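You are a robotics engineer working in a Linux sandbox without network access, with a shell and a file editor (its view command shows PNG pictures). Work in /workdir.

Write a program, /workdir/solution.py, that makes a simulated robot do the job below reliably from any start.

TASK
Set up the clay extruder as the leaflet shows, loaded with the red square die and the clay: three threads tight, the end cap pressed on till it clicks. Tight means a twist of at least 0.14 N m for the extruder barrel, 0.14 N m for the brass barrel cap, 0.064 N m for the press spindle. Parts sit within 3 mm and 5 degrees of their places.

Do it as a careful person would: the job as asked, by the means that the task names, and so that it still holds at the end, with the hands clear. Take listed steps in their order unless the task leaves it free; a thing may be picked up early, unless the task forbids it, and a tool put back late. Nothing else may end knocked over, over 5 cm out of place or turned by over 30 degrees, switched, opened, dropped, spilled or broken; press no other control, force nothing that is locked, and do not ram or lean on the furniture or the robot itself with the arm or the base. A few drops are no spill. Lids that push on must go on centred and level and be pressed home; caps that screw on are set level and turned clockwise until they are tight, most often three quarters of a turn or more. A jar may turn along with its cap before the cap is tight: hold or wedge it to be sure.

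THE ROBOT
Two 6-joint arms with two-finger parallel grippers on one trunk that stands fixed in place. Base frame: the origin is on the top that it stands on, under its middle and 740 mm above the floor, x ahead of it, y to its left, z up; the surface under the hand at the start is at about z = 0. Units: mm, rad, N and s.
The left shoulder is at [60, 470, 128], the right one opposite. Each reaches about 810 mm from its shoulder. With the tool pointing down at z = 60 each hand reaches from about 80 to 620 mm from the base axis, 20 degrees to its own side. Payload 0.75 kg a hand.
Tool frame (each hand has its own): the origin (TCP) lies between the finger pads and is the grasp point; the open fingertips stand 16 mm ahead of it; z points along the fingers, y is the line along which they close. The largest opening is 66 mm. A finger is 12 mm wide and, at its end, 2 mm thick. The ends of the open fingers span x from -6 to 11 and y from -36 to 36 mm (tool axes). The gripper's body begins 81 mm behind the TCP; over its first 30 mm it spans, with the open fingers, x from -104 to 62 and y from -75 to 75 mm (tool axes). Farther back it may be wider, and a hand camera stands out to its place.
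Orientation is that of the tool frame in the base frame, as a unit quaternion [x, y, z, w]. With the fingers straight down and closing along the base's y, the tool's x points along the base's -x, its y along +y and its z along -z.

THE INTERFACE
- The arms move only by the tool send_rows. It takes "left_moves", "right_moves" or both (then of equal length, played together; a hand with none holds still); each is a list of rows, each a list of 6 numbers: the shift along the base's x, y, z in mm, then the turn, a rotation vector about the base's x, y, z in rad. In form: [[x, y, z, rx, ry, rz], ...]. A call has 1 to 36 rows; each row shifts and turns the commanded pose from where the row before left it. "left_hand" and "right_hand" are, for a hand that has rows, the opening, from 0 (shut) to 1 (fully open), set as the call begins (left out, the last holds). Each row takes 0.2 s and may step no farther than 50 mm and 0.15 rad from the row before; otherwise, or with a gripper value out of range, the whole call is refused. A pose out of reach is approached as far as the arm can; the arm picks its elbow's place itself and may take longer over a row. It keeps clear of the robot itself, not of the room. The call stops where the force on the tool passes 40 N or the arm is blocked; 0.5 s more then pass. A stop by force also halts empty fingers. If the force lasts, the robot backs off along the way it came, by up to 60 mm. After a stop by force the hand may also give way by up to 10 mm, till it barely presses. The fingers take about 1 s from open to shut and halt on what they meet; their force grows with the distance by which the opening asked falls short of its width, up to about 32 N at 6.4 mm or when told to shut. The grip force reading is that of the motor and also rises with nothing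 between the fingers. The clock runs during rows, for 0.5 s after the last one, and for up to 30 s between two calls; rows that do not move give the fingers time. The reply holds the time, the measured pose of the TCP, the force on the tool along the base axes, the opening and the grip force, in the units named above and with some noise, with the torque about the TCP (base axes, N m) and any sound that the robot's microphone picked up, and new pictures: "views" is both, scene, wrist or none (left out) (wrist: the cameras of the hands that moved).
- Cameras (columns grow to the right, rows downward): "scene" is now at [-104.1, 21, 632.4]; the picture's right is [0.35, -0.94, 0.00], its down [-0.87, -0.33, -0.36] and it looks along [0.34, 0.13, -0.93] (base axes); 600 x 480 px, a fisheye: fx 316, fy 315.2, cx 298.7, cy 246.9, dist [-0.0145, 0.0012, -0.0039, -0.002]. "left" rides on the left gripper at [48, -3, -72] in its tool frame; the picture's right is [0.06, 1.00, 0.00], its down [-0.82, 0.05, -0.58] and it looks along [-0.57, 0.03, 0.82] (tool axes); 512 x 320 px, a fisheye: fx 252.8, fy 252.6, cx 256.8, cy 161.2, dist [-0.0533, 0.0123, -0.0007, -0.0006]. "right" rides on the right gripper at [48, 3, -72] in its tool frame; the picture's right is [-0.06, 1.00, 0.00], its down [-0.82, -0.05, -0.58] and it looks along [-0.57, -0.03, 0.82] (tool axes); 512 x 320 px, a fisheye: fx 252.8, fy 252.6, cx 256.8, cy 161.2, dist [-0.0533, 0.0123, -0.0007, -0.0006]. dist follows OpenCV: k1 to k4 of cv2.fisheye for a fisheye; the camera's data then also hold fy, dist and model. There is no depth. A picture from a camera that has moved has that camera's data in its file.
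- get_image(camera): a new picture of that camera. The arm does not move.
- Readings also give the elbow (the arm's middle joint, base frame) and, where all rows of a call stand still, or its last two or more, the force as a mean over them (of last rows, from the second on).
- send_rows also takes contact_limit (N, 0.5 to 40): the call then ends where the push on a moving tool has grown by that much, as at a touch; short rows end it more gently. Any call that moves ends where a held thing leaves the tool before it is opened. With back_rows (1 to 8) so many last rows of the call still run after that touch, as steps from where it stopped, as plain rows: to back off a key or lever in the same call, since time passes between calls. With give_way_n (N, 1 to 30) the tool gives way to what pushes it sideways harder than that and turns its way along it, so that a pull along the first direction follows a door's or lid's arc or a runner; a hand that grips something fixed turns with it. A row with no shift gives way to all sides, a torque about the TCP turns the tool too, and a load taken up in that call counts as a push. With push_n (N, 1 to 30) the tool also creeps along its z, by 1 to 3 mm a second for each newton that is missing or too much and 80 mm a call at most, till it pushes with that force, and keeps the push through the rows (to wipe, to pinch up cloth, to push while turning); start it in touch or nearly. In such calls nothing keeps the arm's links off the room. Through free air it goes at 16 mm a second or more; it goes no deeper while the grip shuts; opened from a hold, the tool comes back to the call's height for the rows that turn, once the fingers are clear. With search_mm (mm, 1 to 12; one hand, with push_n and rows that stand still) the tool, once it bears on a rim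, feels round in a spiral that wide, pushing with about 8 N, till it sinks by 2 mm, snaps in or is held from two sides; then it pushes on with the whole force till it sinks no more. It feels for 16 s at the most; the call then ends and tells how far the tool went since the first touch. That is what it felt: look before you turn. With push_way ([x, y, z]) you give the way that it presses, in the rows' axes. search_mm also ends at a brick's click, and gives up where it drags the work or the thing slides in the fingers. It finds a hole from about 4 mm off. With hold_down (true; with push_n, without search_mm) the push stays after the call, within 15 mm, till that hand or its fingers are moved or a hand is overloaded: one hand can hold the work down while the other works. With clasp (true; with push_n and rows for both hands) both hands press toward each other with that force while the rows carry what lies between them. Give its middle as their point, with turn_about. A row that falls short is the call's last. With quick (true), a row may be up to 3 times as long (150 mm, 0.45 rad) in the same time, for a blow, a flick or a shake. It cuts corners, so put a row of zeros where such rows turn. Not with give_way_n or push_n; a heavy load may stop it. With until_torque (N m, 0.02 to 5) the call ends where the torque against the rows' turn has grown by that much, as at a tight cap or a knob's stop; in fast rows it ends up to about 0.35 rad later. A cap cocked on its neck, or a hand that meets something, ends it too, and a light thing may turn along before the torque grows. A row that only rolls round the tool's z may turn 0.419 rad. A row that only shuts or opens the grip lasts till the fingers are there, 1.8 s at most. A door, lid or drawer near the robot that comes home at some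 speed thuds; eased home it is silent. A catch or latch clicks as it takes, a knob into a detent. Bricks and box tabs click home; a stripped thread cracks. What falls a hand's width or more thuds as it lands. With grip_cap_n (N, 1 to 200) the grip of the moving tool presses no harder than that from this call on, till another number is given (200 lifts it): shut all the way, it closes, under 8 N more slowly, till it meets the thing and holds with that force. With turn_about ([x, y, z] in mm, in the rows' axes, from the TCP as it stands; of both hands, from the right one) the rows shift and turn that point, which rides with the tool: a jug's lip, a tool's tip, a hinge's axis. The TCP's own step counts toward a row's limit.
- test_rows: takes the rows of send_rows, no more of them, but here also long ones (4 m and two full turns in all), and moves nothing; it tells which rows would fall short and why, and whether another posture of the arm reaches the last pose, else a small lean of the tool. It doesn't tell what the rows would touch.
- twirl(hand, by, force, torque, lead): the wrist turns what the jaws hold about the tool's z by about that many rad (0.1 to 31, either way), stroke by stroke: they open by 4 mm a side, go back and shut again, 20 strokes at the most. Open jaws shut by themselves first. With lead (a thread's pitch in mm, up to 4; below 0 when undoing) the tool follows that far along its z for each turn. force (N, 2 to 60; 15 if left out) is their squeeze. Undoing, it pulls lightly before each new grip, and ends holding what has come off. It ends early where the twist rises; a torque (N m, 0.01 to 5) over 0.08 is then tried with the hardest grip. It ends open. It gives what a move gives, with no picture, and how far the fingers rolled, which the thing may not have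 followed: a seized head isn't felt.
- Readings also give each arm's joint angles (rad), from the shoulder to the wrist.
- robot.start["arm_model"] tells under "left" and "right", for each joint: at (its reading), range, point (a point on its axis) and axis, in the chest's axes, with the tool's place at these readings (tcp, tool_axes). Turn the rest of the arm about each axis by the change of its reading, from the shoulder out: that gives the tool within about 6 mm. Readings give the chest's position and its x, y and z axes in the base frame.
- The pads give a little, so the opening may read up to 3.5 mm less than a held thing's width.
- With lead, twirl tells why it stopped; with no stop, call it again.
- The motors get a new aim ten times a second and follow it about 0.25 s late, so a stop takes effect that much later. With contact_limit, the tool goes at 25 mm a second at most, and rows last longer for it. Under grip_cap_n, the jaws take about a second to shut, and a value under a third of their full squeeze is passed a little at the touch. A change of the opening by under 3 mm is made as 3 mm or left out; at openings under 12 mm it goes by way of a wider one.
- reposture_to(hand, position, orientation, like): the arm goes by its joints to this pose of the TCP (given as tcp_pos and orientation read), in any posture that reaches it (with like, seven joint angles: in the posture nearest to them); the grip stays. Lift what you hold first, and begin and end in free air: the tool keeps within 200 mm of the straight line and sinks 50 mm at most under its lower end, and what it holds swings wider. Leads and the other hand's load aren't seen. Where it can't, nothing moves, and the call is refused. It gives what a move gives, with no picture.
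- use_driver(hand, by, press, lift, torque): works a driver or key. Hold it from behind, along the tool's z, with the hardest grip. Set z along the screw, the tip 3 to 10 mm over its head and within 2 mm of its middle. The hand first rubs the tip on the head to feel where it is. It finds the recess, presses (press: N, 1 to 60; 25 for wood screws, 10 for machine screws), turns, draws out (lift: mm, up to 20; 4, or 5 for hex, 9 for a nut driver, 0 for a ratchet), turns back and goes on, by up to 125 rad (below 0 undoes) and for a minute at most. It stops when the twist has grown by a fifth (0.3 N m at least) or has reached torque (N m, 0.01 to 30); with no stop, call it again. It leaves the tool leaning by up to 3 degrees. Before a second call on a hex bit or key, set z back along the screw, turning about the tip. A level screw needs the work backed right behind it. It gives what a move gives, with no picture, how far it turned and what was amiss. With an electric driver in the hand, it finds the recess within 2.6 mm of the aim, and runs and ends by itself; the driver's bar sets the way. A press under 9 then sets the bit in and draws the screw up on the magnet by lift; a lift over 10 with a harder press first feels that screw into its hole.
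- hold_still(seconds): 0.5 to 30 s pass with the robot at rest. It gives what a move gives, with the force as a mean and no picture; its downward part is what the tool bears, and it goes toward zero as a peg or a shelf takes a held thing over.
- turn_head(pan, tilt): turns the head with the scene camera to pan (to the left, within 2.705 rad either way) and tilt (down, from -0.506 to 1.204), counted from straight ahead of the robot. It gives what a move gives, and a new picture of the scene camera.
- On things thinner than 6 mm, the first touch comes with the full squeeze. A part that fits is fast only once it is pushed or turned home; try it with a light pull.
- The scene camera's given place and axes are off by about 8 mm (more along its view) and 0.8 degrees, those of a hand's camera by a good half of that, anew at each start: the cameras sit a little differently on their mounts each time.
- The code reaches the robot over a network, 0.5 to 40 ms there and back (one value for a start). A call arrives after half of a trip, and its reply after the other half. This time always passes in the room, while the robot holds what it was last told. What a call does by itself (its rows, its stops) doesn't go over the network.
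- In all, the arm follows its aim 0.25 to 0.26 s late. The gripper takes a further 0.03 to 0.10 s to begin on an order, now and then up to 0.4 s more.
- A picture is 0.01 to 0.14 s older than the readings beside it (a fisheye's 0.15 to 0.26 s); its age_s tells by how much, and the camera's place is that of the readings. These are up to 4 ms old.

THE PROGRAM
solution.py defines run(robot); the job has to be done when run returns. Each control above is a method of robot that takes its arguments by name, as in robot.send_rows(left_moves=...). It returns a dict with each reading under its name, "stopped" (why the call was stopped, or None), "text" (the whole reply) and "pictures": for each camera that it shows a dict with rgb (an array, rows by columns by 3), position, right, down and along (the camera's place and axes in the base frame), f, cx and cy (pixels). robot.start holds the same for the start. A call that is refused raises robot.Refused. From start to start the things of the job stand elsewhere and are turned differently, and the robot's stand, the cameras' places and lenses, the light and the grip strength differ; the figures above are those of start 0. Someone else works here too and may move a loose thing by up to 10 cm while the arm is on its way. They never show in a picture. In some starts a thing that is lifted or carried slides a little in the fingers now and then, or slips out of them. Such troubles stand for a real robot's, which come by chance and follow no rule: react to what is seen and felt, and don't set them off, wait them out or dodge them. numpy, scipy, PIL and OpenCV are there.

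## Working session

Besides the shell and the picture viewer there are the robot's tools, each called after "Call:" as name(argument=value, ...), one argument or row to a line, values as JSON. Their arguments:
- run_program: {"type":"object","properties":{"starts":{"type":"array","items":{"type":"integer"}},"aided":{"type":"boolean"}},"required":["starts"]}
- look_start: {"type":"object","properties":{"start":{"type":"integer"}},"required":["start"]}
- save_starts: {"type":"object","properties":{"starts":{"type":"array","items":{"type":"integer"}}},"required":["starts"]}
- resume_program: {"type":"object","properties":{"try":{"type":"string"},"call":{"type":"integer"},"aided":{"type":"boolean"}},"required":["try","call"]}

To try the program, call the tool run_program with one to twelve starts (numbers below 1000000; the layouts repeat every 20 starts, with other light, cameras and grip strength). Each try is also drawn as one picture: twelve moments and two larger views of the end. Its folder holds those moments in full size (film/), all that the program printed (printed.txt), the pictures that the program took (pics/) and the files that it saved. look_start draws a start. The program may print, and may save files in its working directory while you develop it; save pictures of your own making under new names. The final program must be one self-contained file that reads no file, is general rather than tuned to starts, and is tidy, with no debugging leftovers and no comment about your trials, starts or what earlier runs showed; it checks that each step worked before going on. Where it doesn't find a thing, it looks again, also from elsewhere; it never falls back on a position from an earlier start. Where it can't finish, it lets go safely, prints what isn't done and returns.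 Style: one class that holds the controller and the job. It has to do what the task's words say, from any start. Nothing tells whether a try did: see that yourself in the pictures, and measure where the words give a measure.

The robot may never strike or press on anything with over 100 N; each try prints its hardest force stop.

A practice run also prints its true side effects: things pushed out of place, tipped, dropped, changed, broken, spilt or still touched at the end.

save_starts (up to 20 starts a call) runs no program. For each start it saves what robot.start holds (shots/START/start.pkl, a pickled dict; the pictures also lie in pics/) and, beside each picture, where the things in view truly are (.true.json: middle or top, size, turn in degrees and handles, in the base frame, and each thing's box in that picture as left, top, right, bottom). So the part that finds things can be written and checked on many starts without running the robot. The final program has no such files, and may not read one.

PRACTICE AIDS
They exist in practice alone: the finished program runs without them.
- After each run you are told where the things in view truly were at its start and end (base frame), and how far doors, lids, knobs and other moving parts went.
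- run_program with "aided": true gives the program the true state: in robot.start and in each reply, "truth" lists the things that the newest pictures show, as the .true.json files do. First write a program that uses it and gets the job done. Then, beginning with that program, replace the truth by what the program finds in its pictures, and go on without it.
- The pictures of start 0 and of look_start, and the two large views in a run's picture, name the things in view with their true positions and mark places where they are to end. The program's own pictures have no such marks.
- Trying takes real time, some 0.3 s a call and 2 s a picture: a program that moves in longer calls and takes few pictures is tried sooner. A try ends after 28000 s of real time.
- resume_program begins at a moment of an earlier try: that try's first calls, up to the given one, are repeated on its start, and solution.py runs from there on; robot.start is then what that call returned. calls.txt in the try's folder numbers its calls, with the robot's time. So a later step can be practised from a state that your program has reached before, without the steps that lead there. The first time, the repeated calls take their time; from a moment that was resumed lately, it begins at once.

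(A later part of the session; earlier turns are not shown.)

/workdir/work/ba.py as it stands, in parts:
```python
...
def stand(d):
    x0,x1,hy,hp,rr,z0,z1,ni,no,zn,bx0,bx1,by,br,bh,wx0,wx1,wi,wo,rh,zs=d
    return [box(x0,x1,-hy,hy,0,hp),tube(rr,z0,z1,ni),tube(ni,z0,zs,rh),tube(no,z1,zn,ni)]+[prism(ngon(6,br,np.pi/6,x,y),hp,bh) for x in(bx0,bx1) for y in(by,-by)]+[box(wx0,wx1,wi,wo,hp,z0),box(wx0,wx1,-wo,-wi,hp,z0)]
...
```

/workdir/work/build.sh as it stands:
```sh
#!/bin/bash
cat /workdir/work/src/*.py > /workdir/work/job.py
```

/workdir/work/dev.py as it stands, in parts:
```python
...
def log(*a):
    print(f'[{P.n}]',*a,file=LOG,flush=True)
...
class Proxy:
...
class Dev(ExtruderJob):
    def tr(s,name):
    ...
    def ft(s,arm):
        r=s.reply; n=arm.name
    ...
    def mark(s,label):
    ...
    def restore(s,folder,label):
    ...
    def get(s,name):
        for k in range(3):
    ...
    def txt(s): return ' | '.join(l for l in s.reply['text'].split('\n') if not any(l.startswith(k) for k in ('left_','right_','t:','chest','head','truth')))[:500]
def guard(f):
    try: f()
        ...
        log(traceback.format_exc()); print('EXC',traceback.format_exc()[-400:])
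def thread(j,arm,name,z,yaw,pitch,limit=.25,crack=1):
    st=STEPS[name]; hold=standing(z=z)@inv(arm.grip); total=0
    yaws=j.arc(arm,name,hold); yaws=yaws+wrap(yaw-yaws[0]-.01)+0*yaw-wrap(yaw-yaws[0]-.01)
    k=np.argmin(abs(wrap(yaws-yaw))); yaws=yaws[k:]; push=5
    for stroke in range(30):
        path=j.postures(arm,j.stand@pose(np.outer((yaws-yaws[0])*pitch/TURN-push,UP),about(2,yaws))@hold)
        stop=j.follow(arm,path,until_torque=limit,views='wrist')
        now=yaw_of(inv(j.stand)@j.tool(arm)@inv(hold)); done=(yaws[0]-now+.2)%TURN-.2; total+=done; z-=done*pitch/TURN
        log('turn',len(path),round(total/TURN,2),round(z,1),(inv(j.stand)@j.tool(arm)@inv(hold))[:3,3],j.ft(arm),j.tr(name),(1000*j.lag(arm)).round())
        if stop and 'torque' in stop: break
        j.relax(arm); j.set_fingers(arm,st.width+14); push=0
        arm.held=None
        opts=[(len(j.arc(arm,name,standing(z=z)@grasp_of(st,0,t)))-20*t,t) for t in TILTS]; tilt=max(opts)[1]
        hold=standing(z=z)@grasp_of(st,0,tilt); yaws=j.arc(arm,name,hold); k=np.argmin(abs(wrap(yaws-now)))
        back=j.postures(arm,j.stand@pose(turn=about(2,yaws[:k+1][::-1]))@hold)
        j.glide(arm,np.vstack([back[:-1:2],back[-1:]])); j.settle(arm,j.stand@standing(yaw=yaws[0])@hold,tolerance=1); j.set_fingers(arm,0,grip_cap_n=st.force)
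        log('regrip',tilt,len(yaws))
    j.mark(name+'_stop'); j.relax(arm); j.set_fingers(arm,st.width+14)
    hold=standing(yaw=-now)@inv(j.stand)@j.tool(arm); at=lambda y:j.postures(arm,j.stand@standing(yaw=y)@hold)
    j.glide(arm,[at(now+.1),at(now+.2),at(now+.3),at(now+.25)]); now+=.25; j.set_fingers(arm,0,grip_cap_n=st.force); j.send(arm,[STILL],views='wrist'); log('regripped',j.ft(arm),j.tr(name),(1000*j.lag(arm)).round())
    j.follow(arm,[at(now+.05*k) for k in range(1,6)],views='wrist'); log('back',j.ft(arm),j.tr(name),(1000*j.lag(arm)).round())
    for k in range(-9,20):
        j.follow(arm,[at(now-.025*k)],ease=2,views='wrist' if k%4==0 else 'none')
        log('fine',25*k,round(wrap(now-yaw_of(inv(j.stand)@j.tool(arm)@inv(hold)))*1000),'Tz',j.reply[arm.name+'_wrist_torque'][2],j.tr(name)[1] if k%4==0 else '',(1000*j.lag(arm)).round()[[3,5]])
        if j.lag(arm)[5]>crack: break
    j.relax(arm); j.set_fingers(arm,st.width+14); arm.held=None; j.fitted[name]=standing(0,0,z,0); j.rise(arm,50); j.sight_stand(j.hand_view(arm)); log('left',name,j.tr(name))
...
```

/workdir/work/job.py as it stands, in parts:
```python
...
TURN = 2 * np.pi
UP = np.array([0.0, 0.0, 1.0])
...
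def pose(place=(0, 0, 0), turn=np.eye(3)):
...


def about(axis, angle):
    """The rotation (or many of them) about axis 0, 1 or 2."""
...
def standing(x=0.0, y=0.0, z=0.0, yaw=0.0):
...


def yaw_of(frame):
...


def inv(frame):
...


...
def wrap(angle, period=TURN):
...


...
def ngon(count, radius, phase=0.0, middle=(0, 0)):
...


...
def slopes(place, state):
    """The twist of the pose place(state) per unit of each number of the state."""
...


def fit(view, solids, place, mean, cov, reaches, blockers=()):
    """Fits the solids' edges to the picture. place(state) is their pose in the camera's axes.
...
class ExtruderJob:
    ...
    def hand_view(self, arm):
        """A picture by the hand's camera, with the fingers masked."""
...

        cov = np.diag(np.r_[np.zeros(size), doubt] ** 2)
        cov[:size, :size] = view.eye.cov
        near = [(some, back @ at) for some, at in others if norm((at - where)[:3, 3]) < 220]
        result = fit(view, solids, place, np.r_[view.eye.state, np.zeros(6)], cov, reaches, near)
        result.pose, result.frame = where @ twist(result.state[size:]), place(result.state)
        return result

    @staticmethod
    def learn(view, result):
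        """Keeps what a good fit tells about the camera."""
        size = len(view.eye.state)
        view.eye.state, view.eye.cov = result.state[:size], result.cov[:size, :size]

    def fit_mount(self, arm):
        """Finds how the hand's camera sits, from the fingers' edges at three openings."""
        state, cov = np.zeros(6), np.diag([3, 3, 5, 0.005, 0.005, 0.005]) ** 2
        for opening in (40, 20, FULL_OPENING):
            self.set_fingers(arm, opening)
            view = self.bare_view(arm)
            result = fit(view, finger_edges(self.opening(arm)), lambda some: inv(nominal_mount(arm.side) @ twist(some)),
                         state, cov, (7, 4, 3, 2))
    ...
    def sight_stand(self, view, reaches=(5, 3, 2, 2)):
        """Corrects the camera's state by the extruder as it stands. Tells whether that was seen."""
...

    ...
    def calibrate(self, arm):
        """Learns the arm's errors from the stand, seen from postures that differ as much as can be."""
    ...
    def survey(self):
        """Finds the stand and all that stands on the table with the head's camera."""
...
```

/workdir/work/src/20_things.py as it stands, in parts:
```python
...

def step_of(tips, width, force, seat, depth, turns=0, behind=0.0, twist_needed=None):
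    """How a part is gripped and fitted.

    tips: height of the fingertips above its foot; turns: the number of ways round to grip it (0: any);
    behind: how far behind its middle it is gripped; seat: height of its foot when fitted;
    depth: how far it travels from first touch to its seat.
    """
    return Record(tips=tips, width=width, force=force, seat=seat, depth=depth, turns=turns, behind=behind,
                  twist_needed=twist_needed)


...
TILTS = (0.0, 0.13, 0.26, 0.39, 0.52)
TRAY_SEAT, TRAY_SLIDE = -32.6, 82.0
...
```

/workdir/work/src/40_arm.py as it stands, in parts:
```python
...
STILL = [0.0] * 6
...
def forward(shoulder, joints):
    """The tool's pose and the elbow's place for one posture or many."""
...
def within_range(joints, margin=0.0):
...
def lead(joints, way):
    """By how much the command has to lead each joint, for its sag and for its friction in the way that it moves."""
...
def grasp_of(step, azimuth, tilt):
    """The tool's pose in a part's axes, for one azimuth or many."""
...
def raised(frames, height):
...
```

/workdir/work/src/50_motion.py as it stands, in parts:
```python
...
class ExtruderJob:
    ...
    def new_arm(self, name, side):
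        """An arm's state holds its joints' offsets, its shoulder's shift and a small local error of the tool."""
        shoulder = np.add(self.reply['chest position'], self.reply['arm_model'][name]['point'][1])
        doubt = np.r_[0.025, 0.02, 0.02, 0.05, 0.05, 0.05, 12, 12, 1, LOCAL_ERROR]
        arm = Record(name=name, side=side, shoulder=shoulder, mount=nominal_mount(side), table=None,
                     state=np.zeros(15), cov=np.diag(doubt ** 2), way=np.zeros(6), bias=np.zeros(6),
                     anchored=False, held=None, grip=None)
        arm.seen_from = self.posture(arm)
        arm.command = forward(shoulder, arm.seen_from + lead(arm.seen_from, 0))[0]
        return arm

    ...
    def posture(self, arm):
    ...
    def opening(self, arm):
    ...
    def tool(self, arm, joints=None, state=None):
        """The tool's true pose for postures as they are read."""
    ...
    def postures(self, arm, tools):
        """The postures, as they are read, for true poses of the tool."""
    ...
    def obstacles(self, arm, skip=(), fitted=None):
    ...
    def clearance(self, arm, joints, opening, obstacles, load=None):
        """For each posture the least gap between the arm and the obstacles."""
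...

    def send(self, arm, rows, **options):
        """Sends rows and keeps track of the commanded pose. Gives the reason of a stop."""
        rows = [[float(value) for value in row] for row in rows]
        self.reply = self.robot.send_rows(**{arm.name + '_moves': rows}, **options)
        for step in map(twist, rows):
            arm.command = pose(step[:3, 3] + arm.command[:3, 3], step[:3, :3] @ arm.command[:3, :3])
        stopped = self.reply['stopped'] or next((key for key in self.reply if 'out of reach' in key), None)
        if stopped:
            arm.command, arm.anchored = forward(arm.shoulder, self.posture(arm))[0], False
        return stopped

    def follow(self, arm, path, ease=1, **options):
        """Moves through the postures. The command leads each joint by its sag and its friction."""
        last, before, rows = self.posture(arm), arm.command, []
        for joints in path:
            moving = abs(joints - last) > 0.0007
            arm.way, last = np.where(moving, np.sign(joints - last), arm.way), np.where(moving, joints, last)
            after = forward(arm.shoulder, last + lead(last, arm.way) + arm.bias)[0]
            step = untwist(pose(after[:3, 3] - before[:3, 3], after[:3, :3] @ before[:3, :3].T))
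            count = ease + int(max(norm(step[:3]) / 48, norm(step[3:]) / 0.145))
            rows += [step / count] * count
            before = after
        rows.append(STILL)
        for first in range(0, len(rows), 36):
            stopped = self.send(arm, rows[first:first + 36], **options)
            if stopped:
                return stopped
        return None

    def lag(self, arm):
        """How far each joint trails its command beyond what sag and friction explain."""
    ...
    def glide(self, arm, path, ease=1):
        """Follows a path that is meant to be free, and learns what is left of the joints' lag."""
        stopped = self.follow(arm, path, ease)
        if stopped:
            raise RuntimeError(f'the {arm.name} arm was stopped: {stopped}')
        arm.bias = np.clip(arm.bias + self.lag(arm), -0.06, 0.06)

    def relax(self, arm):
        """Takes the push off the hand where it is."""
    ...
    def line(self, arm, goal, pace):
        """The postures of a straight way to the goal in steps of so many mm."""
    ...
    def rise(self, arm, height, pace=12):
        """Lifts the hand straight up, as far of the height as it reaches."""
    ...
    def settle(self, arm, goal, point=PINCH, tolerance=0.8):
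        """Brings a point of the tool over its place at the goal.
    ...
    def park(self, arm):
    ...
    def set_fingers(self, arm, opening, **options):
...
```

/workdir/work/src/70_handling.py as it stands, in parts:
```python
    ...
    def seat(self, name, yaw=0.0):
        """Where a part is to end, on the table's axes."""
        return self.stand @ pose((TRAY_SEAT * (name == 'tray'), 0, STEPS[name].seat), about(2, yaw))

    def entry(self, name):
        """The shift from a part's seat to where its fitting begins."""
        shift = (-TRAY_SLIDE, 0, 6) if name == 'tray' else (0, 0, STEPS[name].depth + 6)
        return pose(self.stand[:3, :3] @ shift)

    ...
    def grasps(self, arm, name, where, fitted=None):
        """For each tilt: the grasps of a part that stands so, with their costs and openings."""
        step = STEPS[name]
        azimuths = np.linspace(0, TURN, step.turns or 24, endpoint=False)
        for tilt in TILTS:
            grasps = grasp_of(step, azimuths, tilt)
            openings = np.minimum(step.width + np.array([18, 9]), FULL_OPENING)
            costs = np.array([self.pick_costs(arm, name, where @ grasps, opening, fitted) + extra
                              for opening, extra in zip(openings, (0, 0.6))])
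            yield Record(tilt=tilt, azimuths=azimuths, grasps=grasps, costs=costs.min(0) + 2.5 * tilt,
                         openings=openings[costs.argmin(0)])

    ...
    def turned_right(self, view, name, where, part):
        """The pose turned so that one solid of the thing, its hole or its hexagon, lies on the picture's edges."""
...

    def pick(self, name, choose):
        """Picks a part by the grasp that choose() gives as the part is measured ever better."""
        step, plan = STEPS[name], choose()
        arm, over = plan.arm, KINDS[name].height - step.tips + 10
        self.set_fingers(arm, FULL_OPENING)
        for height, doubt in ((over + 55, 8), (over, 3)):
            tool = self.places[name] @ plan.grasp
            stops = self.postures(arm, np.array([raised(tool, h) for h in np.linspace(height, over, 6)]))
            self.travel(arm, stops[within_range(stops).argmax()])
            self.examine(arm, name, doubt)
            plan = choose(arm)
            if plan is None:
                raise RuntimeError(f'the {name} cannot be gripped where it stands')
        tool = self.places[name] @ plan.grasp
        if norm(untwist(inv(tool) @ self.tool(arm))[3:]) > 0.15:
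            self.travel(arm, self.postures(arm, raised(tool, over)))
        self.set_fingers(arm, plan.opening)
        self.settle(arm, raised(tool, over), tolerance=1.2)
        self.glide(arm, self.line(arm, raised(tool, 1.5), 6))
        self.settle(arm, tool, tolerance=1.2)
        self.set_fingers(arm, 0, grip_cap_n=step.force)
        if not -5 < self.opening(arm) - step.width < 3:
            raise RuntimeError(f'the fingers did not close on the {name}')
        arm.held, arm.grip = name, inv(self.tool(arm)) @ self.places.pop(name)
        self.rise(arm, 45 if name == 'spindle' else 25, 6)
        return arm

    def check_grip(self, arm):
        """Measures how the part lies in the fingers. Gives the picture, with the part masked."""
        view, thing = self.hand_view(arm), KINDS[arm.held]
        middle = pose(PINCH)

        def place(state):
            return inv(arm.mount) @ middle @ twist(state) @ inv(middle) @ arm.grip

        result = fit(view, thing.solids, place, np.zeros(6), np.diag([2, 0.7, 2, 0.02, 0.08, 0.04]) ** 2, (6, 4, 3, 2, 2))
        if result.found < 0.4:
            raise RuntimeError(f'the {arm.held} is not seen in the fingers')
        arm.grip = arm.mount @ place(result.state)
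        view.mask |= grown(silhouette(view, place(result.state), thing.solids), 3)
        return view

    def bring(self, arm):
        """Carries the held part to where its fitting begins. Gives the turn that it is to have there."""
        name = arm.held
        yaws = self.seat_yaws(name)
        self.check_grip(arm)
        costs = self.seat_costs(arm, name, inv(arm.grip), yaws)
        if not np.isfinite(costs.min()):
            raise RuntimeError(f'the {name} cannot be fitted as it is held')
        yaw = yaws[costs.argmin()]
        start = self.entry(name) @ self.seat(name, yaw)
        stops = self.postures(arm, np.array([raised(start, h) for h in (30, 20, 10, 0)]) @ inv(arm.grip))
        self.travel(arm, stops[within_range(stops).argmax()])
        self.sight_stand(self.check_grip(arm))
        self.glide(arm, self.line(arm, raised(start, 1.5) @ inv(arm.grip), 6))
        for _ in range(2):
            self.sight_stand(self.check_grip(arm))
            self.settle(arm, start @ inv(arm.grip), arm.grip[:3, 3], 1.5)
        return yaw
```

```bash
cd /workdir
python3 - <<'E'
def sub(f,a,b,cnt=1):
    p='work/src/'+f; s=open(p).read(); assert a in s,(f,a); open(p,'w').write(s.replace(a,b,cnt))
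s=open('work/src/20_things.py').read()
a=s.index('\n\ndef step_of'); b=s.index('TILTS =')
s=s[:a]+'''
def step_of(tips, width, force, touch, rest, seat, ways=0, behind=0.0, twist_needed=None):
    """How a part is gripped and fitted.

    tips: height of the fingertips above its foot; ways: the number of ways round to grip it (0: any);
    behind: how far behind its middle it is gripped. The heights of its foot on the extruder: touch, where it
    can first bear on a rim; rest, where the hand sets it down; seat, where it ends.
    """
    return Record(tips=tips, width=width, force=force, touch=touch, rest=rest, seat=seat, ways=ways, behind=behind,
                  twist_needed=twist_needed)


STEPS = {
    'tray': step_of(6, 50, 20, 8, 8, 8, ways=2, behind=44),
    'die': step_of(10, 35.5, 20, 68, 61.5, 60),
    'barrel': step_of(60, 46.3, 32, 68, 66, 60, twist_needed=0.14),
    'clay': step_of(36, 35, 5, 148, 114, 78),
    'piston': step_of(20.5, 13, 20, 148, 129, 128),
    'cap': step_of(19, 31.4, 32, 148, 145, 139, twist_needed=0.14),
    'spindle': step_of(51.5, 21.4, 32, 175, 166, 160, twist_needed=0.064),
    'wheel': step_of(2, 52.5, 20, 249, 225, 225, ways=8),
    'end cap': step_of(3, 19.6, 20, 249, 242, 239),
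}
THREAD_LEAD = 2.0
'''+s[b:]
open('work/src/20_things.py','w').write(s)
sub('70_handling.py',"step.turns or 24","step.ways or 24")
sub('70_handling.py',"0, STEPS[name].seat), about(2, yaw))","0, STEPS[name].rest), about(2, yaw))")
sub('70_handling.py',"STEPS[name].depth + 6)","STEPS[name].touch - STEPS[name].rest + 6)")
sub('70_handling.py',"        yaw = yaws[costs.argmin()]\n","""        yaw = yaws[costs.argmin()]
        if STEPS[name].twist_needed:
            yaw = self.arc(arm, name, standing(z=STEPS[name].rest) @ inv(arm.grip))
            yaw = yaw[len(yaw) // 4]
""")
sub('40_arm.py',"STILL =","STIFFNESS = np.array([43, 265, 227, 10.4, 37, 10.4])\nSTILL =")
sub('50_motion.py',"def follow(self, arm, path, ease=1, **options):","def follow(self, arm, path, ease=1, push=0.0, **options):")
sub('50_motion.py','''by its sag and its friction."""
        last, before, rows = self.posture(arm), arm.command, []
''','''by its sag and its friction.

        With push the soft joints are wound up on the way, till the tool presses down with that force.
        """
        last, before, rows = self.posture(arm), arm.command, []
        rates = self.tool(arm)[:3, :3] @ slopes(lambda some: self.tool(arm, some), last)[:3]
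        wound = -push * rates[2] / 1000 / STIFFNESS
''')
sub('50_motion.py',"last + lead(last, arm.way) + arm.bias)[0]","last + lead(last, arm.way) + arm.bias + wound)[0]")
E
cat > work/src/80_fitting.py <<'E'

    # -------- fitting

    def foot(self, arm):
        """Where the held part's foot is, in the stand's axes."""
        return (inv(self.stand) @ self.tool(arm) @ arm.grip)[:3, 3]

    def around(self, arm, places, yaws, hold):
        """The postures of a hand that holds a part so, for places and turns of the part in the stand's axes."""
        return self.postures(arm, self.stand @ pose(places, about(2, yaws)) @ hold)

    def lower(self, arm, yaw, rest, deeper=6.0):
        """Sets the held part down on the axis till its foot is at the height rest. Tells whether it got there.

        The soft arm is told to go a little deeper, which presses gently. A part that bears on a rim is
        rubbed round in growing circles till it slips in.
        """
        step, hold = STEPS[arm.held], inv(arm.grip)
        over = self.stand @ standing(z=step.touch + 2.5, yaw=yaw) @ hold
        self.glide(arm, self.line(arm, over, 2))
        self.settle(arm, over, arm.grip[:3, 3])
        places = np.outer(np.arange(self.foot(arm)[2], rest - deeper, -1.5), UP)
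        for radius in (2, 3.5, 5, None):
            self.follow(arm, self.around(arm, places, yaw, hold))
            if self.foot(arm)[2] < rest + 1.4:
                return True
            if radius:
                height = self.foot(arm)[2] - deeper
                places = np.vstack([np.c_[ngon(12, radius), np.full(12, height)],
                                    np.outer(np.arange(height, rest - deeper, -2.5), UP)])
        return False

    def arc(self, arm, name, hold):
        """The longest run of turns, clockwise, through which a hand can follow a part round the axis."""
        yaws = np.linspace(TURN, 0, 72, endpoint=False)
        joints = self.around(arm, np.zeros(3), yaws, hold)
        fine = within_range(joints, 0.1)
        fine[fine] = self.clearance(arm, joints[fine], STEPS[name].width + 14, self.obstacles(arm, ('stand',))) > 10
        runs = [np.cumprod(np.roll(fine, -first)).sum() for first in range(72)]
        return yaws[np.argmax(runs)] - np.arange(max(runs)) * TURN / 72

    def twist_felt(self, arm):
        """The twist against a clockwise turn, by the wrist's lag and by its torque reading."""
        return np.array([STIFFNESS[5] * self.lag(arm)[5], self.reply[arm.name + '_wrist_torque'][2]])

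    def regrip(self, arm, name, height):
        """Opens the fingers, swings back round the part and grips it anew. Gives the turns of the next stroke."""
        step = STEPS[name]
        self.relax(arm)
        self.set_fingers(arm, step.width + 14)
        holds = [grasp_of(step, 0, tilt) for tilt in TILTS]
        arcs = [self.arc(arm, name, raised(hold, height)) for hold in holds]
        best = np.argmax([len(yaws) - 20 * tilt for yaws, tilt in zip(arcs, TILTS)])
        yaws, arm.grip = arcs[best], inv(holds[best])
        back = self.around(arm, height * UP, yaws, holds[best])
        nearest = abs(back - self.posture(arm)).sum(1).argmin()
        self.glide(arm, np.vstack([self.line(arm, self.tool(arm, back[nearest]), 6), back[:nearest:][::-2], back[:1]]))
        self.settle(arm, self.tool(arm, back[0]), tolerance=1.2)
        self.close_on(arm, name)
        return yaws

    def screw(self, arm, yaw):
        """Turns the held part clockwise, stroke by stroke, until it is tight."""
        name, step = arm.held, STEPS[arm.held]
        length = (step.rest - step.seat) / THREAD_LEAD * TURN
        yaws = self.arc(arm, name, raised(inv(arm.grip), step.rest))
        end, turned, felt = yaw - (yaw - yaws[-1]) % TURN, 0.0, []
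        while turned < length + 6 * TURN:
            if yaw - end < 0.05:
                yaw, end = self.regrip(arm, name, step.rest - THREAD_LEAD * min(turned, length) / TURN)[[0, -1]]
            reach = min(yaw - end, np.clip(length - turned - 1.0, 0.1, 1.5))
            turns = np.linspace(0, reach, 2 + int(reach / 0.085))[1:]
            heights = step.rest - THREAD_LEAD * np.minimum(turned + turns, length) / TURN - 4 * (turned < 1)
            stopped = self.follow(arm, self.around(arm, np.outer(heights, UP), yaw - turns, inv(arm.grip)),
                                  **({'until_torque': 0.2} if reach > 0.1 else {}))
            done = wrap(yaw - yaw_of(inv(self.stand) @ self.tool(arm) @ arm.grip)) if stopped else reach
            yaw, turned = yaw - done, turned + done
            if stopped:
                end = yaw
                continue
            felt.append(self.twist_felt(arm))
            if self.trace(arm, name, turned, felt):
                return
        raise RuntimeError(f'the {name} does not get tight')

    def let_go(self, arm, lift=50):
        self.relax(arm)
        self.set_fingers(arm, self.opening(arm) + 14)
        arm.held = None
        self.rise(arm, lift)
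E
python3 - <<'E'
def sub(f,a,b,cnt=1):
    p='/workdir/work/src/'+f; s=open(p).read(); assert a in s,(f,a); open(p,'w').write(s.replace(a,b,cnt))
sub('70_handling.py','''        self.set_fingers(arm, 0, grip_cap_n=step.force)
        if not -5 < self.opening(arm) - step.width < 3:
            raise RuntimeError(f'the fingers did not close on the {name}')
''','''        self.close_on(arm, name)
''')
sub('70_handling.py','''    def pick(self''','''    def close_on(self, arm, name):
        self.set_fingers(arm, 0, grip_cap_n=STEPS[name].force)
        if not -5 < self.opening(arm) - STEPS[name].width < 3:
            raise RuntimeError(f'the fingers did not close on the {name}')

    def pick(self''')
s=open('/workdir/work/dev.py').read()
s=s[:s.index("def thread(")]
open('/workdir/work/dev.py','w').write(s)
E
work/build.sh
cat > solution.py <<'E'
import sys; sys.path.insert(0,'/workdir/work')
from dev import *
class J(Dev):
    def trace(s,arm,name,turned,felt):
        g=felt[-1]-np.median(felt[:-1] or felt,0); t=''
        if g.mean()>.06 or len(felt)%(6 if name=='spindle' else 99)==0: s.send(arm,[STILL],views='wrist'); t=s.tr(name)
        log('tw',name,round(turned/TURN,3),felt[-1].round(2).tolist(),g.round(2).tolist(),s.foot(arm),s.opening(arm),t)
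        if name=='spindle':
            s.cnt=getattr(s,'cnt',0)+(g.mean()>.08)
            return s.cnt>=(3 if s.stand[0,3]>325 else 7)
        return g.mean()>.22
def run(robot):
    j=J(Proxy(robot))
    def go():
        j.survey()
        for a in j.arms: j.fit_mount(a); j.calibrate(a); j.park(a)
        j.fitted['tray']=standing(TRAY_SEAT,0,8)
        def done(arm,name,yaw):
            j.let_go(arm); j.fitted[name]=standing(0,0,STEPS[name].seat,yaw); j.sight_stand(j.hand_view(arm)); log('left',name,j.tr(name))
        for name in list(STEPS)[1:]:
            st=STEPS[name]
            for a in j.arms: j.park(a)
            j.mark('pre_'+name); arm=j.get(name); yaw=j.bring(arm); log(name,j.lower(arm,yaw,st.rest),j.foot(arm),j.ft(arm)); j.send(arm,[STILL],views='wrist'); log(j.tr(name),j.tr('spindle') if name=='wheel' else ''); j.mark(name)
            if name=='spindle': st.rest=j.tr(name)[3][0]
            if st.twist_needed: j.screw(arm,yaw)
            if name=='end cap':
                q=j.posture(arm)
                for f in (5,10,15,20,25,30):
                    j.follow(arm,[q],ease=4,push=f,views='wrist'); log('push',f,j.foot(arm),j.ft(arm),j.tr(name),j.txt()[60:])
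            done(arm,name,yaw)
            if name=='spindle':
                j.fitted[name]=standing(0,0,j.tr(name)[3][0]); v=j.hand_view(arm)
                j.fitted[name]=inv(j.stand)@j.turned_right(v,name,j.stand@j.fitted[name],1); log('hex',np.degrees(yaw_of(j.fitted[name])),j.tr(name))
                d=j.fitted[name][2,3]-160
                for n in ('wheel','end cap'):
                    for k in ('touch','rest','seat'): setattr(STEPS[n],k,getattr(STEPS[n],k)+d)
    guard(go)
E
```

```text
(no output)
```

Call:
run_program(
  starts=[0,4],
  aided=true,
)

```text
start 0: the program ran to its end; ended at 915 s after 423 calls; force stops 0; side effects: ex spindle is still touched; picture: runs/023_start0/film.png
truly, at the start (base frame, mm): catch tray middle [354.0, 218.0, 9.0], turned -155.0 degrees; square die middle [488.0, 328.0, 9.0], turned -71.0 degrees; terracotta clay roll middle [33.0, 147.0, 25.0], turned 127.0 degrees; piston middle [124.0, 51.0, 16.0], turned -53.0 degrees; hand wheel middle [221.0, -119.0, 7.0], turned -129.0 degrees; extruder barrel middle [344.0, 399.0, 44.0], turned 6.0 degrees; brass barrel cap middle [275.0, 95.0, 18.0], turned 75.0 degrees; press spindle middle [322.0, -168.0, 51.0], turned -82.0 degrees; end cap middle [205.0, -241.0, 8.0], turned 87.0 degrees; spindle block middle [322.0, -168.0, 16.0], turned -82.0 degrees; round die middle [250.0, 180.0, 9.0], turned -90.0 degrees; triangle die middle [250.0, 320.0, 9.0], turned -90.0 degrees; leaflet middle [610.0, 28.0, 133.0], turned -93.0 degrees
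truly, at the end (base frame, mm): catch tray middle [354.0, 218.0, 9.0], turned -155.0 degrees; piston middle [351.0, -20.0, 144.0], turned -87.0 degrees; hand wheel middle [221.0, -119.0, 7.0], turned -129.0 degrees; extruder barrel middle [350.0, -20.0, 104.0], turned -3.0 degrees; brass barrel cap middle [350.0, -20.0, 157.0], turned 101.0 degrees; press spindle middle [350.0, -20.0, 207.0], turned -54.0 degrees; end cap middle [205.0, -241.0, 8.0], turned 87.0 degrees; triangle die middle [250.0, 320.0, 9.0], turned -90.0 degrees; spindle block middle [322.0, -168.0, 16.0], turned -82.0 degrees; leaflet middle [610.0, 28.0, 133.0], turned -93.0 degrees; round die middle [250.0, 180.0, 9.0], turned -90.0 degrees
EXC gth) / TURN)[[0, -1]]
               ~~~~~~~~~~~^^^^^^^^^^^^^^^^^^^^^^^^^^^^^^^^^^^^^^^^^^^^^^^^^^^^^^^^^^^^^^^^^
  File "/workdir/work/job.py", line 1214, in regrip
    self.close_on(arm, name)
    ~~~~~~~~~~~~~^^^^^^^^^^^
  File "/workdir/work/job.py", line 1092, in close_on
    raise RuntimeError(f'the fingers did not close on the {name}')
RuntimeError: the fingers did not close on the spindle

start 4: the program ran to its end; ended at 427 s after 211 calls; force stops 0; side effects: ex piston is still touched; picture: runs/023_start4/film.png
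truly, at the start (base frame, mm): catch tray middle [285.0, 173.0, 9.0], turned 17.0 degrees; square die middle [377.0, 194.0, 9.0], turned -54.0 degrees; terracotta clay roll middle [459.0, 300.0, 25.0], turned 59.0 degrees; piston middle [407.0, 96.0, 16.0], turned 14.0 degrees; hand wheel middle [350.0, -329.0, 7.0], turned -8.0 degrees; extruder barrel middle [43.0, 106.0, 44.0], turned 166.0 degrees; brass barrel cap middle [134.0, -65.0, 18.0], turned 89.0 degrees; press spindle middle [250.0, -147.0, 51.0], turned -109.0 degrees; end cap middle [114.0, -291.0, 8.0], turned 61.0 degrees; spindle block middle [250.0, -147.0, 16.0], turned -109.0 degrees; round die middle [200.0, 180.0, 9.0], turned -90.0 degrees; leaflet middle [608.0, 5.0, 133.0], turned -88.0 degrees; triangle die middle [200.0, 320.0, 9.0], turned -90.0 degrees
truly, at the end (base frame, mm): catch tray middle [285.0, 173.0, 9.0], turned 17.0 degrees; terracotta clay roll middle [299.0, -20.0, 103.0], turned 19.0 degrees; piston middle [303.0, -23.0, 171.0], turned -10.0 degrees; hand wheel middle [350.0, -329.0, 7.0], turned -8.0 degrees; extruder barrel middle [300.0, -20.0, 104.0], turned -120.0 degrees; brass barrel cap middle [134.0, -65.0, 18.0], turned 89.0 degrees; press spindle middle [250.0, -147.0, 51.0], turned -109.0 degrees; end cap middle [114.0, -291.0, 8.0], turned 61.0 degrees; spindle block middle [250.0, -147.0, 16.0], turned -109.0 degrees; round die middle [200.0, 180.0, 9.0], turned -90.0 degrees; leaflet middle [608.0, 5.0, 133.0], turned -88.0 degrees; triangle die middle [200.0, 320.0, 9.0], turned -90.0 degrees
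EXC eel' else ''); j.mark(name)
                                              ~~~~~~~^^^^^
  File "/workdir/work/job.py", line 1152, in bring
    self.sight_stand(self.check_grip(arm))
                     ~~~~~~~~~~~~~~~^^^^^
  File "/workdir/work/job.py", line 1129, in check_grip
    raise RuntimeError(f'the {arm.held} is not seen in the fingers')
RuntimeError: the piston is not seen in the fingers
```

```bash
cd /workdir; grep -vE "fit |  go |CHECKP" runs/023_start0/log.txt | head -130 | cut -c1-150 | sed 's/open.*grip [0-9.]*//' | awk '/tw (barrel|cap)/{n++; if($4<2.9 && n%3) next} {print}' | sed 's/tw [a-z]*//'; grep -vE "  go |CHECKP" runs/023_start4/log.txt | tail -22 | head -12| cut -c1-150
```

```text
[67] die True [ 0.4  0.  61.8] F[-1.1  3.4 12.6] T[0.23, 0.12, 0.01] 
[68] ([350.0, -20.0, 72.0], -84.0, 10, [59.0, 84.0]) 
[72] left die ([350.0, -19.0, 69.0], -85.0, 0, [60.0, 78.0])
[95] barrel True [ 1.2 -0.3 66.3] F[ 2.9 -5.6  1.6] T[0.35, -0.05, 0.06] 
[96] ([350.0, -20.0, 110.0], -8.0, 0, [66.0, 154.0]) 
[104]  0.503 [-0.06, 0.06] [-0.12, -0.01] [-0.1  1.6 63.9] 46.4 
[111]  1.069 [-0.01, 0.07] [-0.01, 0.01] [ 1.   0.6 65.1] 46.1 
[122]  1.711 [0.13, 0.03] [0.14, -0.03] [-0.1  0.  63.1] 45.2 
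[130]  2.278 [-0.03, 0.07] [-0.03, 0.01] [-0.2 -1.1 60.2] 45.4 
[142]  2.841 [0.06, 0.07] [0.06, 0.01] [ 0.4 -0.5 61. ] 46.3 
[145]  2.889 [0.03, 0.02] [0.03, -0.04] [ 0.1 -0.5 61. ] 46.3 
[147]  2.905 [0.11, 0.09] [0.11, 0.03] [ 0.3 -0.6 60.9] 46.3 ([350.0, -20.0, 104.0], 21.0, 0, [60.0, 148.0])
[149]  2.92 [0.07, 0.17] [0.06, 0.11] [ 0.2 -1.1 61. ] 46.3 ([350.0, -20.0, 104.0], 15.0, 0, [60.0, 148.0])
[151]  2.936 [0.18, 0.19] [0.17, 0.13] [-0.  -0.7 60.9] 46.3 ([350.0, -20.0, 104.0], 10.0, 0, [60.0, 148.0])
[153]  2.952 [0.14, 0.24] [0.13, 0.18] [-0.1 -0.5 60.9] 46.3 ([350.0, -20.0, 104.0], 4.0, 0, [60.0, 148.0])
[155]  2.968 [0.16, 0.26] [0.14, 0.2] [-0.2 -0.8 60.9] 46.3 ([350.0, -20.0, 104.0], -1.0, 0, [60.0, 148.0])
[157]  2.984 [0.48, 0.55] [0.45, 0.49] [-1.2 -0.3 60.9] 46.4 ([350.0, -20.0, 104.0], -3.0, 0, [60.0, 148.0])
[161] left barrel ([350.0, -20.0, 104.0], -3.0, 0, [60.0, 148.0])
[187] clay True [  1.4   0.9 111.6] F[-1.4 -1.9  5.5] T[-0.16, 0.0, -0.06] 
[188] ([350.0, -19.0, 136.0], 92.0, 2, [111.0, 162.0]) 
[192] left clay ([350.0, -20.0, 103.0], 92.0, 0, [78.0, 128.0])
[221] piston True [  0.9   0.2 129.4] F[3.6 5.6 3. ] T[-0.06, 0.04, -0.05] 
[222] ([351.0, -20.0, 145.0], -87.0, 3, [127.0, 162.0]) 
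[226] left piston ([351.0, -20.0, 144.0], -87.0, 0, [128.0, 160.0])
[248] cap True [  0.1   0.4 145.5] F[ 1.1 -1.8 10.5] T[-0.24, 0.13, 0.08] 
[249] ([350.0, -20.0, 163.0], 101.0, 0, [145.0, 181.0]) 
[257]  0.6 [0.06, 0.05] [-0.01, -0.03] [ -0.7   0.9 144.5] 31.0 
[264]  1.194 [0.13, 0.06] [0.08, 0.01] [ -1.2   1.4 142. ] 30.8 
[277]  1.892 [0.03, 0.06] [-0.01, 0.0] [ -1.9  -1.1 140.5] 31.1 
[284]  2.542 [-0.06, 0.03] [-0.08, -0.03] [ -0.3   1.1 139.5] 30.8 
[291]  2.857 [-0.04, -0.01] [-0.06, -0.06] [ -0.7   0.8 138.4] 30.8 
[294]  2.905 [-0.02, 0.07] [-0.04, 0.02] [ -0.5   1.  138.3] 30.8 
[295]  2.92 [-0.06, 0.03] [-0.07, -0.02] [ -0.7   1.1 138.3] 30.8 
[296]  2.936 [-0.0, 0.08] [-0.0, 0.03] [ -0.6   1.1 138.3] 30.8 
[297]  2.952 [0.0, 0.12] [0.0, 0.06] [ -0.5   1.1 138.3] 30.8 
[299]  2.968 [0.08, 0.19] [0.08, 0.13] [ -0.6   1.3 138.3] 30.8 ([350.0, -20.0, 157.0], 116.0, 0, [139.0, 175.0])
[301]  2.984 [0.23, 0.22] [0.23, 0.16] [ -0.6   1.2 138.3] 30.8 ([350.0, -20.0, 157.0], 112.0, 0, [139.0, 175.0])
[307]  3.0 [0.16, 0.09] [0.15, 0.03] [  0.3   0.3 138.1] 31.0 ([350.0, -20.0, 157.0], 112.0, 0, [139.0, 175.0])
[309]  3.016 [0.25, 0.25] [0.24, 0.19] [  0.2   0.3 138.1] 30.8 ([350.0, -20.0, 157.0], 110.0, 0, [139.0, 175.0])
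[311]  3.032 [0.32, 0.28] [0.3, 0.22] [  0.1   0.2 138.1] 30.8 ([350.0, -20.0, 157.0], 104.0, 0, [139.0, 175.0])
[315] left cap ([350.0, -20.0, 157.0], 105.0, 0, [139.0, 175.0])
[344] spindle False [  0.8   2.3 173.4] F[3.9 4.2 7.6] T[-0.21, 0.19, 0.04] 
[345] ([350.0, -20.0, 219.0], -51.0, 0, [174.0, 263.0]) 
[346]  0.236 [-0.02, 0.07] [0.0, 0.0] [  0.5   0.1 172.2] 20.3 
[351]  0.475 [-0.11, 0.0] [-0.09, -0.07] [ -1.6  -0.5 171.7] 20.5 
[352]  0.611 [-0.1, 0.07] [-0.04, 0.04] [ -2.5   1.  171. ] 20.3 
[357]  0.85 [-0.16, 0.03] [-0.06, -0.04] [ -2.7  -1.1 170.5] 20.3 
[358]  0.986 [-0.12, 0.05] [-0.02, 0.0] [ -2.9   1.  170.1] 20.3 
[364]  1.225 [-0.0, 0.02] [0.11, -0.03] [ -1.7  -0.6 169.5] 20.9 ([350.0, -20.0, 215.0], -142.0, 0, [170.0, 260.0])
[365]  1.361 [-0.15, 0.08] [-0.04, 0.04] [ -2.    0.8 168.7] 20.9 
[370]  1.6 [-0.03, 0.06] [0.08, 0.01] [ -0.1   0.4 170.7] 20.3 
[371]  1.736 [-0.03, 0.09] [0.07, 0.03] [ -1.    0.2 170.1] 20.3 
[378]  1.975 [-0.09, 0.06] [0.01, 0.0] [ -1.6  -0.6 168.7] 20.9 
[379]  2.083 [-0.05, 0.1] [0.05, 0.04] [ -2.4   0.6 168.3] 20.9 
[386]  2.322 [-0.22, 0.0] [-0.12, -0.06] [ -1.8  -0.3 167.8] 20.5 ([350.0, -20.0, 212.0], 180.0, 0, [167.0, 256.0])
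[387]  2.472 [-0.21, 0.08] [-0.11, 0.02] [ -1.5   0.8 167.2] 20.5 
[392]  2.711 [-0.19, 0.04] [-0.08, -0.02] [ -1.2  -0.  166.8] 20.9 
[393]  2.861 [-0.18, 0.09] [-0.07, 0.03] [ -1.6   0.8 166.4] 20.9 
[398]  3.1 [-0.17, 0.0] [-0.06, -0.06] [ -1.7  -0.4 167.8] 20.9 
[399]  3.25 [-0.08, 0.1] [0.04, 0.04] [ -1.9   0.8 167. ] 20.9 
[405]  3.489 [-0.13, 0.01] [-0.03, -0.05] [ -1.    0.1 165.8] 20.3 ([350.0, -20.0, 208.0], 112.0, 0, [164.0, 253.0])
[406]  3.639 [-0.12, 0.03] [-0.0, -0.03] [ -1.6   0.4 165.3] 20.3 
[411]  3.878 [-0.07, 0.09] [0.05, 0.03] [ -1.2  -0.2 165.3] 20.5 
[412] STOP send_rows stopped in row 13 (right hand): the torque grew by the amount asked; the commanded pose is now the measured one
[423] Traceback (most recent call last):
  File "/workdir/work/dev.py", line 96, in guard
    try: f()
         ~^^
  File "solution.py", line 25, in go
    if st.twist_needed: j.screw(arm,yaw)
                        ~~~~~~~^^^^^^^^^
  File "/workdir/work/job.py", line 1225, in screw
    yaw, end = self.regrip(arm, name, step.rest - THREAD_LEAD * min(turned, length) / TURN)[[0, -1]]
               ~~~~~~~~~~~^^^^^^^^^^^^^^^^^^^^^^^^^^^^^^^^^^^^^^^^^^^^^^^^^^^^^^^^^^^^^^^^^
  File "/workdir/work/job.py", line 1214, in regrip
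    self.close_on(arm, name)
    ~~~~~~~~~~~~~^^^^^^^^^^^
  File "/workdir/work/job.py", line 1092, in close_on
    raise RuntimeError(f'the fingers did not close on the {name}')
RuntimeError: the fingers did not close on the spindle

[197]  fit 197_1 sight_stand found 0.72 seen 166 odd 1.1 moved [ 0.5 -0.7 -0.3] [-0.  -0.1  0. ]
[197]  fit 197_2 rate found 0.65 seen 112 odd 0.5 moved [-0.2  0.6 -0.2] [-0.  0.  0.]
[205]  fit 205_1 check_grip found 0.91 seen 88 odd 3.4 moved [ 1.2 -1.3 -6.1] [-4.2 -3.1  0.4]
[207]  fit 207_1 check_grip found 0.71 seen 87 odd 1.0 moved [ 0.7  0.4 -1.1] [ 0.8 -0.6 -0.5]
[207]  fit 207_2 sight_stand found 0.85 seen 238 odd 1.2 moved [-0.3  0.6 -0. ] [-0.1 -0.   0.1]
[209]  fit 209_1 check_grip found 0.47 seen 99 odd 2.4 moved [-4.2  2.2 -1.4] [0.3 2.1 0.7]
[209]  fit 209_2 sight_stand found 0.89 seen 215 odd 0.4 moved [-0.   0.2  0. ] [-0.  0. -0.]
[211]  fit 211_1 check_grip found 0.37 seen 116 odd 2.4 moved [-3.9  5.6 -1. ] [ 4.5  3.2 -0.9]
[211] Traceback (most recent call last):
  File "/workdir/work/dev.py", line 96, in guard
    try: f()
         ~^^
```

```bash
cd /workdir; sed -n '/^\[412\]/,/^\[423\]/p' runs/023_start0/log.txt | cut -c1-150; sed -n '/^\[197\]/,/^\[211\]/p' runs/023_start4/log.txt | grep go | cut -c1-150; python3 work/mont.py 023_start4 3 330,180,730,560 197_2 205_1 207_1 209_1 211_1 207_2
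```

```text
[412] STOP send_rows stopped in row 13 (right hand): the torque grew by the amount asked; the commanded pose is now the measured one
[412]   go r go 12 at [356.7  -4.  236.1] err [-0.4  0.3 -1. ] dq [ -1  11 -21   7 -17 -41]
[413]   go r regrip 1 at [356.8  -3.9 236.4] err [0.1 0.1 0.3] dq [-6 -5 15 17  9 -9]
[415]   go r regrip 16 at [364.2  -8.6 247.1] err [ 2.7 -1.4  9.9] dq [ -9 -57 135  20  94  30]
[416]   go r settle 1 at [363.8  -8.  250.4] err [ 2.3 -0.8 13.2] dq [-2 -6 57 -4 28  1]
[417]   go r settle 1 at [361.9  -7.9 251.8] err [ 0.4 -0.7 14.6] dq [ 0  1 49 -4 25 -1]
[418]   go r settle 1 at [359.9  -6.7 253.5] err [-1.3  0.5 15.7] dq [ 0  1 48 10 24  0]
[419]   go r settle 1 at [361.8  -7.1 251.7] err [ 0.4  0.  14.6] dq [ 0  5 41 -1 16 -5]
[420]   go r settle 1 at [362.1  -6.8 247. ] err [0.7 0.3 9.9] dq [  1 -12  56  -3  31   4]
[421]   go r settle 1 at [360.7  -7.4 255.5] err [-0.2 -0.6 18.3] dq [-1  6 51  3 24  0]
[422]   go r settle 1 at [361.3  -7.5 250.5] err [ 0.  -0.5 13.3] dq [ 0  6 34 -2 15 -4]
[423] Traceback (most recent call last):
[199]   go l settle 3 at [406.5  92.6  58. ] err [-1.4 -0.2 -1.5] dq [ 0 -2 -1 -6  2 -3]
[200]   go l settle 1 at [407.3  93.   59.2] err [-0.   0.8 -2. ] dq [-1 -2 -3  6 -3 -3]
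[201]   go l pick 4 at [408.2  90.7  43.6] err [ 0.2 -2.1  2.4] dq [-2  2  5 -1  0  2]
[202]   go l settle 1 at [408.7  92.9  39.6] err [ 0.8  0.2 -0.1] dq [ 3  1 -2 -5 -5  2]
[204]   go l rise 5 at [407.  95.  58.] err [-1.2  1.6 -4.9] dq [ 0 -7 -3  2  3 -3]
[206]   go l travel 13 at [300.2 -26.6 223.7] err [-2.9 -0.2 -4.3] dq [ -5   8 -28  -1 -14   2]
[208]   go l bring 4 at [305.  -27.2 200.6] err [ 2.  -1.1  0.1] dq [  0 -13  23   7  12   0]
[210]   go l settle 1 at [305.6 -28.3 200.5] err [ 0.9  0.5 -0.1] dq [ 4  2 -4 -6 -3 -3]
```

View /workdir/work/a.png

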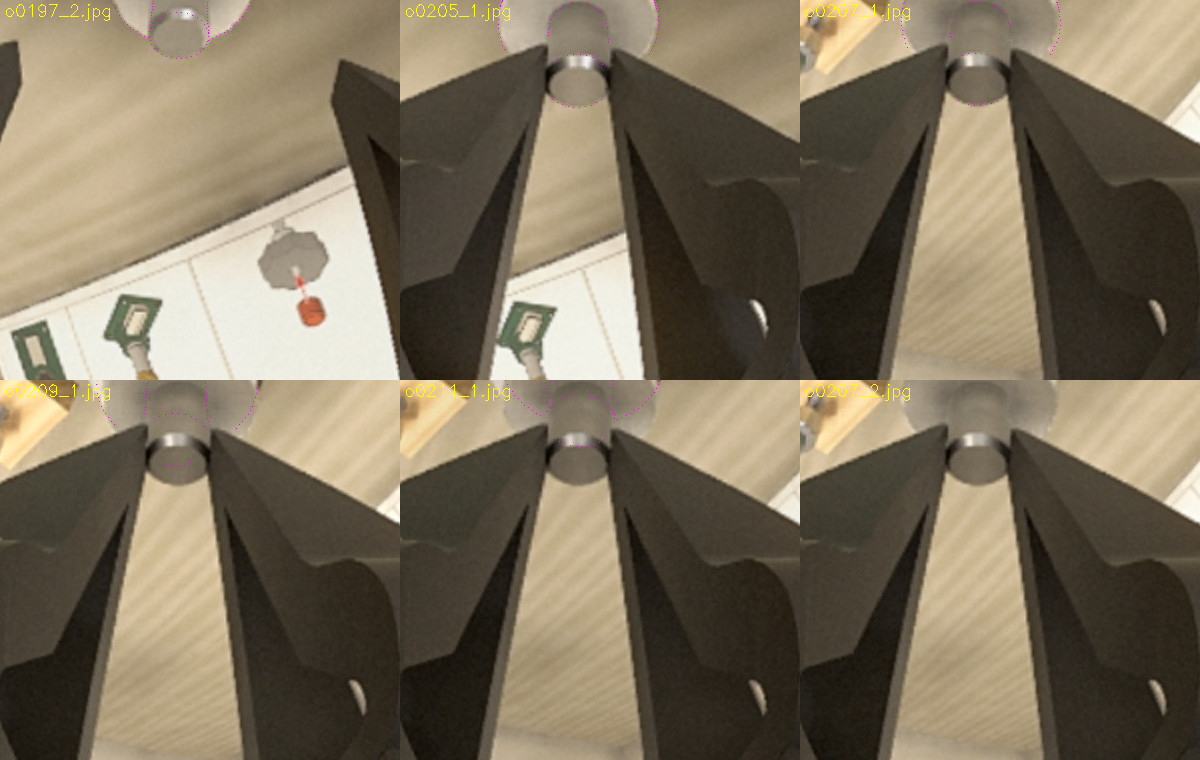

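```bash
cd /workdir
python3 - <<'E'
def sub(f,a,b,cnt=1):
    p='/workdir/work/src/'+f; s=open(p).read(); assert a in s,(f,a); open(p,'w').write(s.replace(a,b,cnt))
sub('50_motion.py',"            arm.command, arm.anchored = forward(arm.shoulder, self.posture(arm))[0], False\n","            arm.way, arm.bias, arm.anchored = np.zeros(6), np.zeros(6), False\n            arm.command = self.aim(arm, self.posture(arm))\n")
sub('50_motion.py',"    def send(self",'''    @staticmethod
    def aim(arm, joints, extra=0.0):
        """The command at which the arm comes to rest in a posture."""
        return forward(arm.shoulder, joints + lead(joints, arm.way) + arm.bias + extra)[0]

    def send(self''')
sub('50_motion.py',"forward(arm.shoulder, last + lead(last, arm.way) + arm.bias + wound)[0]","self.aim(arm, last, wound)")
sub('50_motion.py',"        arm.command = forward(shoulder, arm.seen_from + lead(arm.seen_from, 0))[0]\n","        arm.command = self.aim(arm, arm.seen_from)\n")
sub('50_motion.py',"        arm.bias = np.clip(arm.bias + self.lag(arm), -0.06, 0.06)\n","""        if arm.anchored:
            arm.bias = np.clip(arm.bias + self.lag(arm), -0.06, 0.06)
        else:
            arm.command = self.aim(arm, self.posture(arm))
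""")
sub('20_things.py',"behind=0.0, twist_needed=None):","behind=0.0, pitch=0.0, twist_needed=None):")
sub('20_things.py',"                  twist_needed=twist_needed)","                  pitch=pitch, twist_needed=twist_needed)")
sub('20_things.py',"66, 60, twist","66, 60, pitch=2, twist")
sub('20_things.py',"145, 139, twist","145, 139, pitch=2, twist")
sub('20_things.py',"175, 166, 160, twist","175, 174, 162, pitch=3, twist")
sub('20_things.py',"step_of(20.5, 13, 20, 148, 129, 128)","step_of(15, 13, 20, 148, 133, 128)")
sub('20_things.py',"20, 249, 225, 225","20, 251, 227.5, 227")
sub('20_things.py',"20, 249, 242, 239","20, 251, 245, 241")
sub('20_things.py',"THREAD_LEAD = 2.0\n","")
sub('80_fitting.py',"THREAD_LEAD","step.pitch",9)
s=open('/workdir/work/src/70_handling.py').read()
a=s.index("        result = fit(view, thing.solids, place"); b=s.index("        if result.found < 0.4")
s=s[:a]+'''        same, slid = (fit(view, thing.solids, place, np.zeros(6), np.diag(doubt) ** 2, reaches) for doubt, reaches in (
            ([0.5, 0.3, 0.5, 0.008, 0.02, 0.01], (3, 2, 2)), ([2.5, 0.7, 3, 0.02, 0.1, 0.04], (6, 4, 3, 2, 2))))
        result = slid if slid.found > same.found + 0.05 else same
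'''+s[b:]
open('/workdir/work/src/70_handling.py','w').write(s)
E
work/build.sh
cat > solution.py <<'E'
import sys; sys.path.insert(0,'/workdir/work')
from dev import *
class J(Dev):
    def trace(s,arm,name,turned,felt):
        g=felt[-1]-np.median(felt[:-1] or felt,0); t=''
        if g[1]>.07: s.send(arm,[STILL],views='wrist'); t=s.tr(name)
        log('tw',round(turned/TURN,3),felt[-1].round(2).tolist(),g.round(2).tolist(),s.foot(arm),s.opening(arm),t)
        s.cnt=getattr(s,'cnt',0)+(g[1]>.15)
        return s.cnt>=4
def run(robot):
    j=J(Proxy(robot))
    def go():
        j.restore('023_start0','spindle'); arm=j.arms[1]; name='spindle'; yaw=yaw_of(inv(j.stand)@j.tool(arm)@arm.grip)
        j.send(arm,[STILL],views='wrist'); log(j.tr(name),j.foot(arm))
        def done(arm,name,yaw):
            j.let_go(arm); j.fitted[name]=standing(0,0,STEPS[name].seat,yaw); j.sight_stand(j.hand_view(arm)); log('left',name,j.tr(name))
        j.screw(arm,yaw); done(arm,name,0); v=j.hand_view(arm)
        j.fitted[name]=inv(j.stand)@j.turned_right(v,name,j.stand@j.fitted[name],1); log('hex',np.degrees(yaw_of(j.fitted[name])),j.tr(name))
        for name in ('wheel','end cap'):
            st=STEPS[name]
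            for a in j.arms: j.park(a)
            j.mark('pre_'+name); arm=j.get(name); yaw=j.bring(arm); j.mark('over_'+name); log(name,np.degrees(yaw),j.lower(arm,yaw,st.rest),j.foot(arm),j.ft(arm)); j.send(arm,[STILL],views='wrist'); log(j.tr(name),j.tr('spindle')); j.mark(name)
            if name=='wheel':
                for k in range(7):
                    if j.foot(arm)[2]<st.rest+2: break
                    yaw-=.17; j.follow(arm,j.around(arm,np.outer([st.rest+2]*3,UP),yaw+np.array([.11,.055,0]),inv(arm.grip)),ease=2,views='wrist'); log('turn',j.foot(arm),j.tr(name))
            if name=='end cap':
                q=j.posture(arm)
                for f in (5,10,15,20,25,30):
                    j.follow(arm,[q],ease=4,push=f,views='wrist'); log('push',f,j.foot(arm),j.ft(arm),j.tr(name),j.txt()[60:])
            done(arm,name,yaw)
    guard(go)
E
```

```text
(no output)
```

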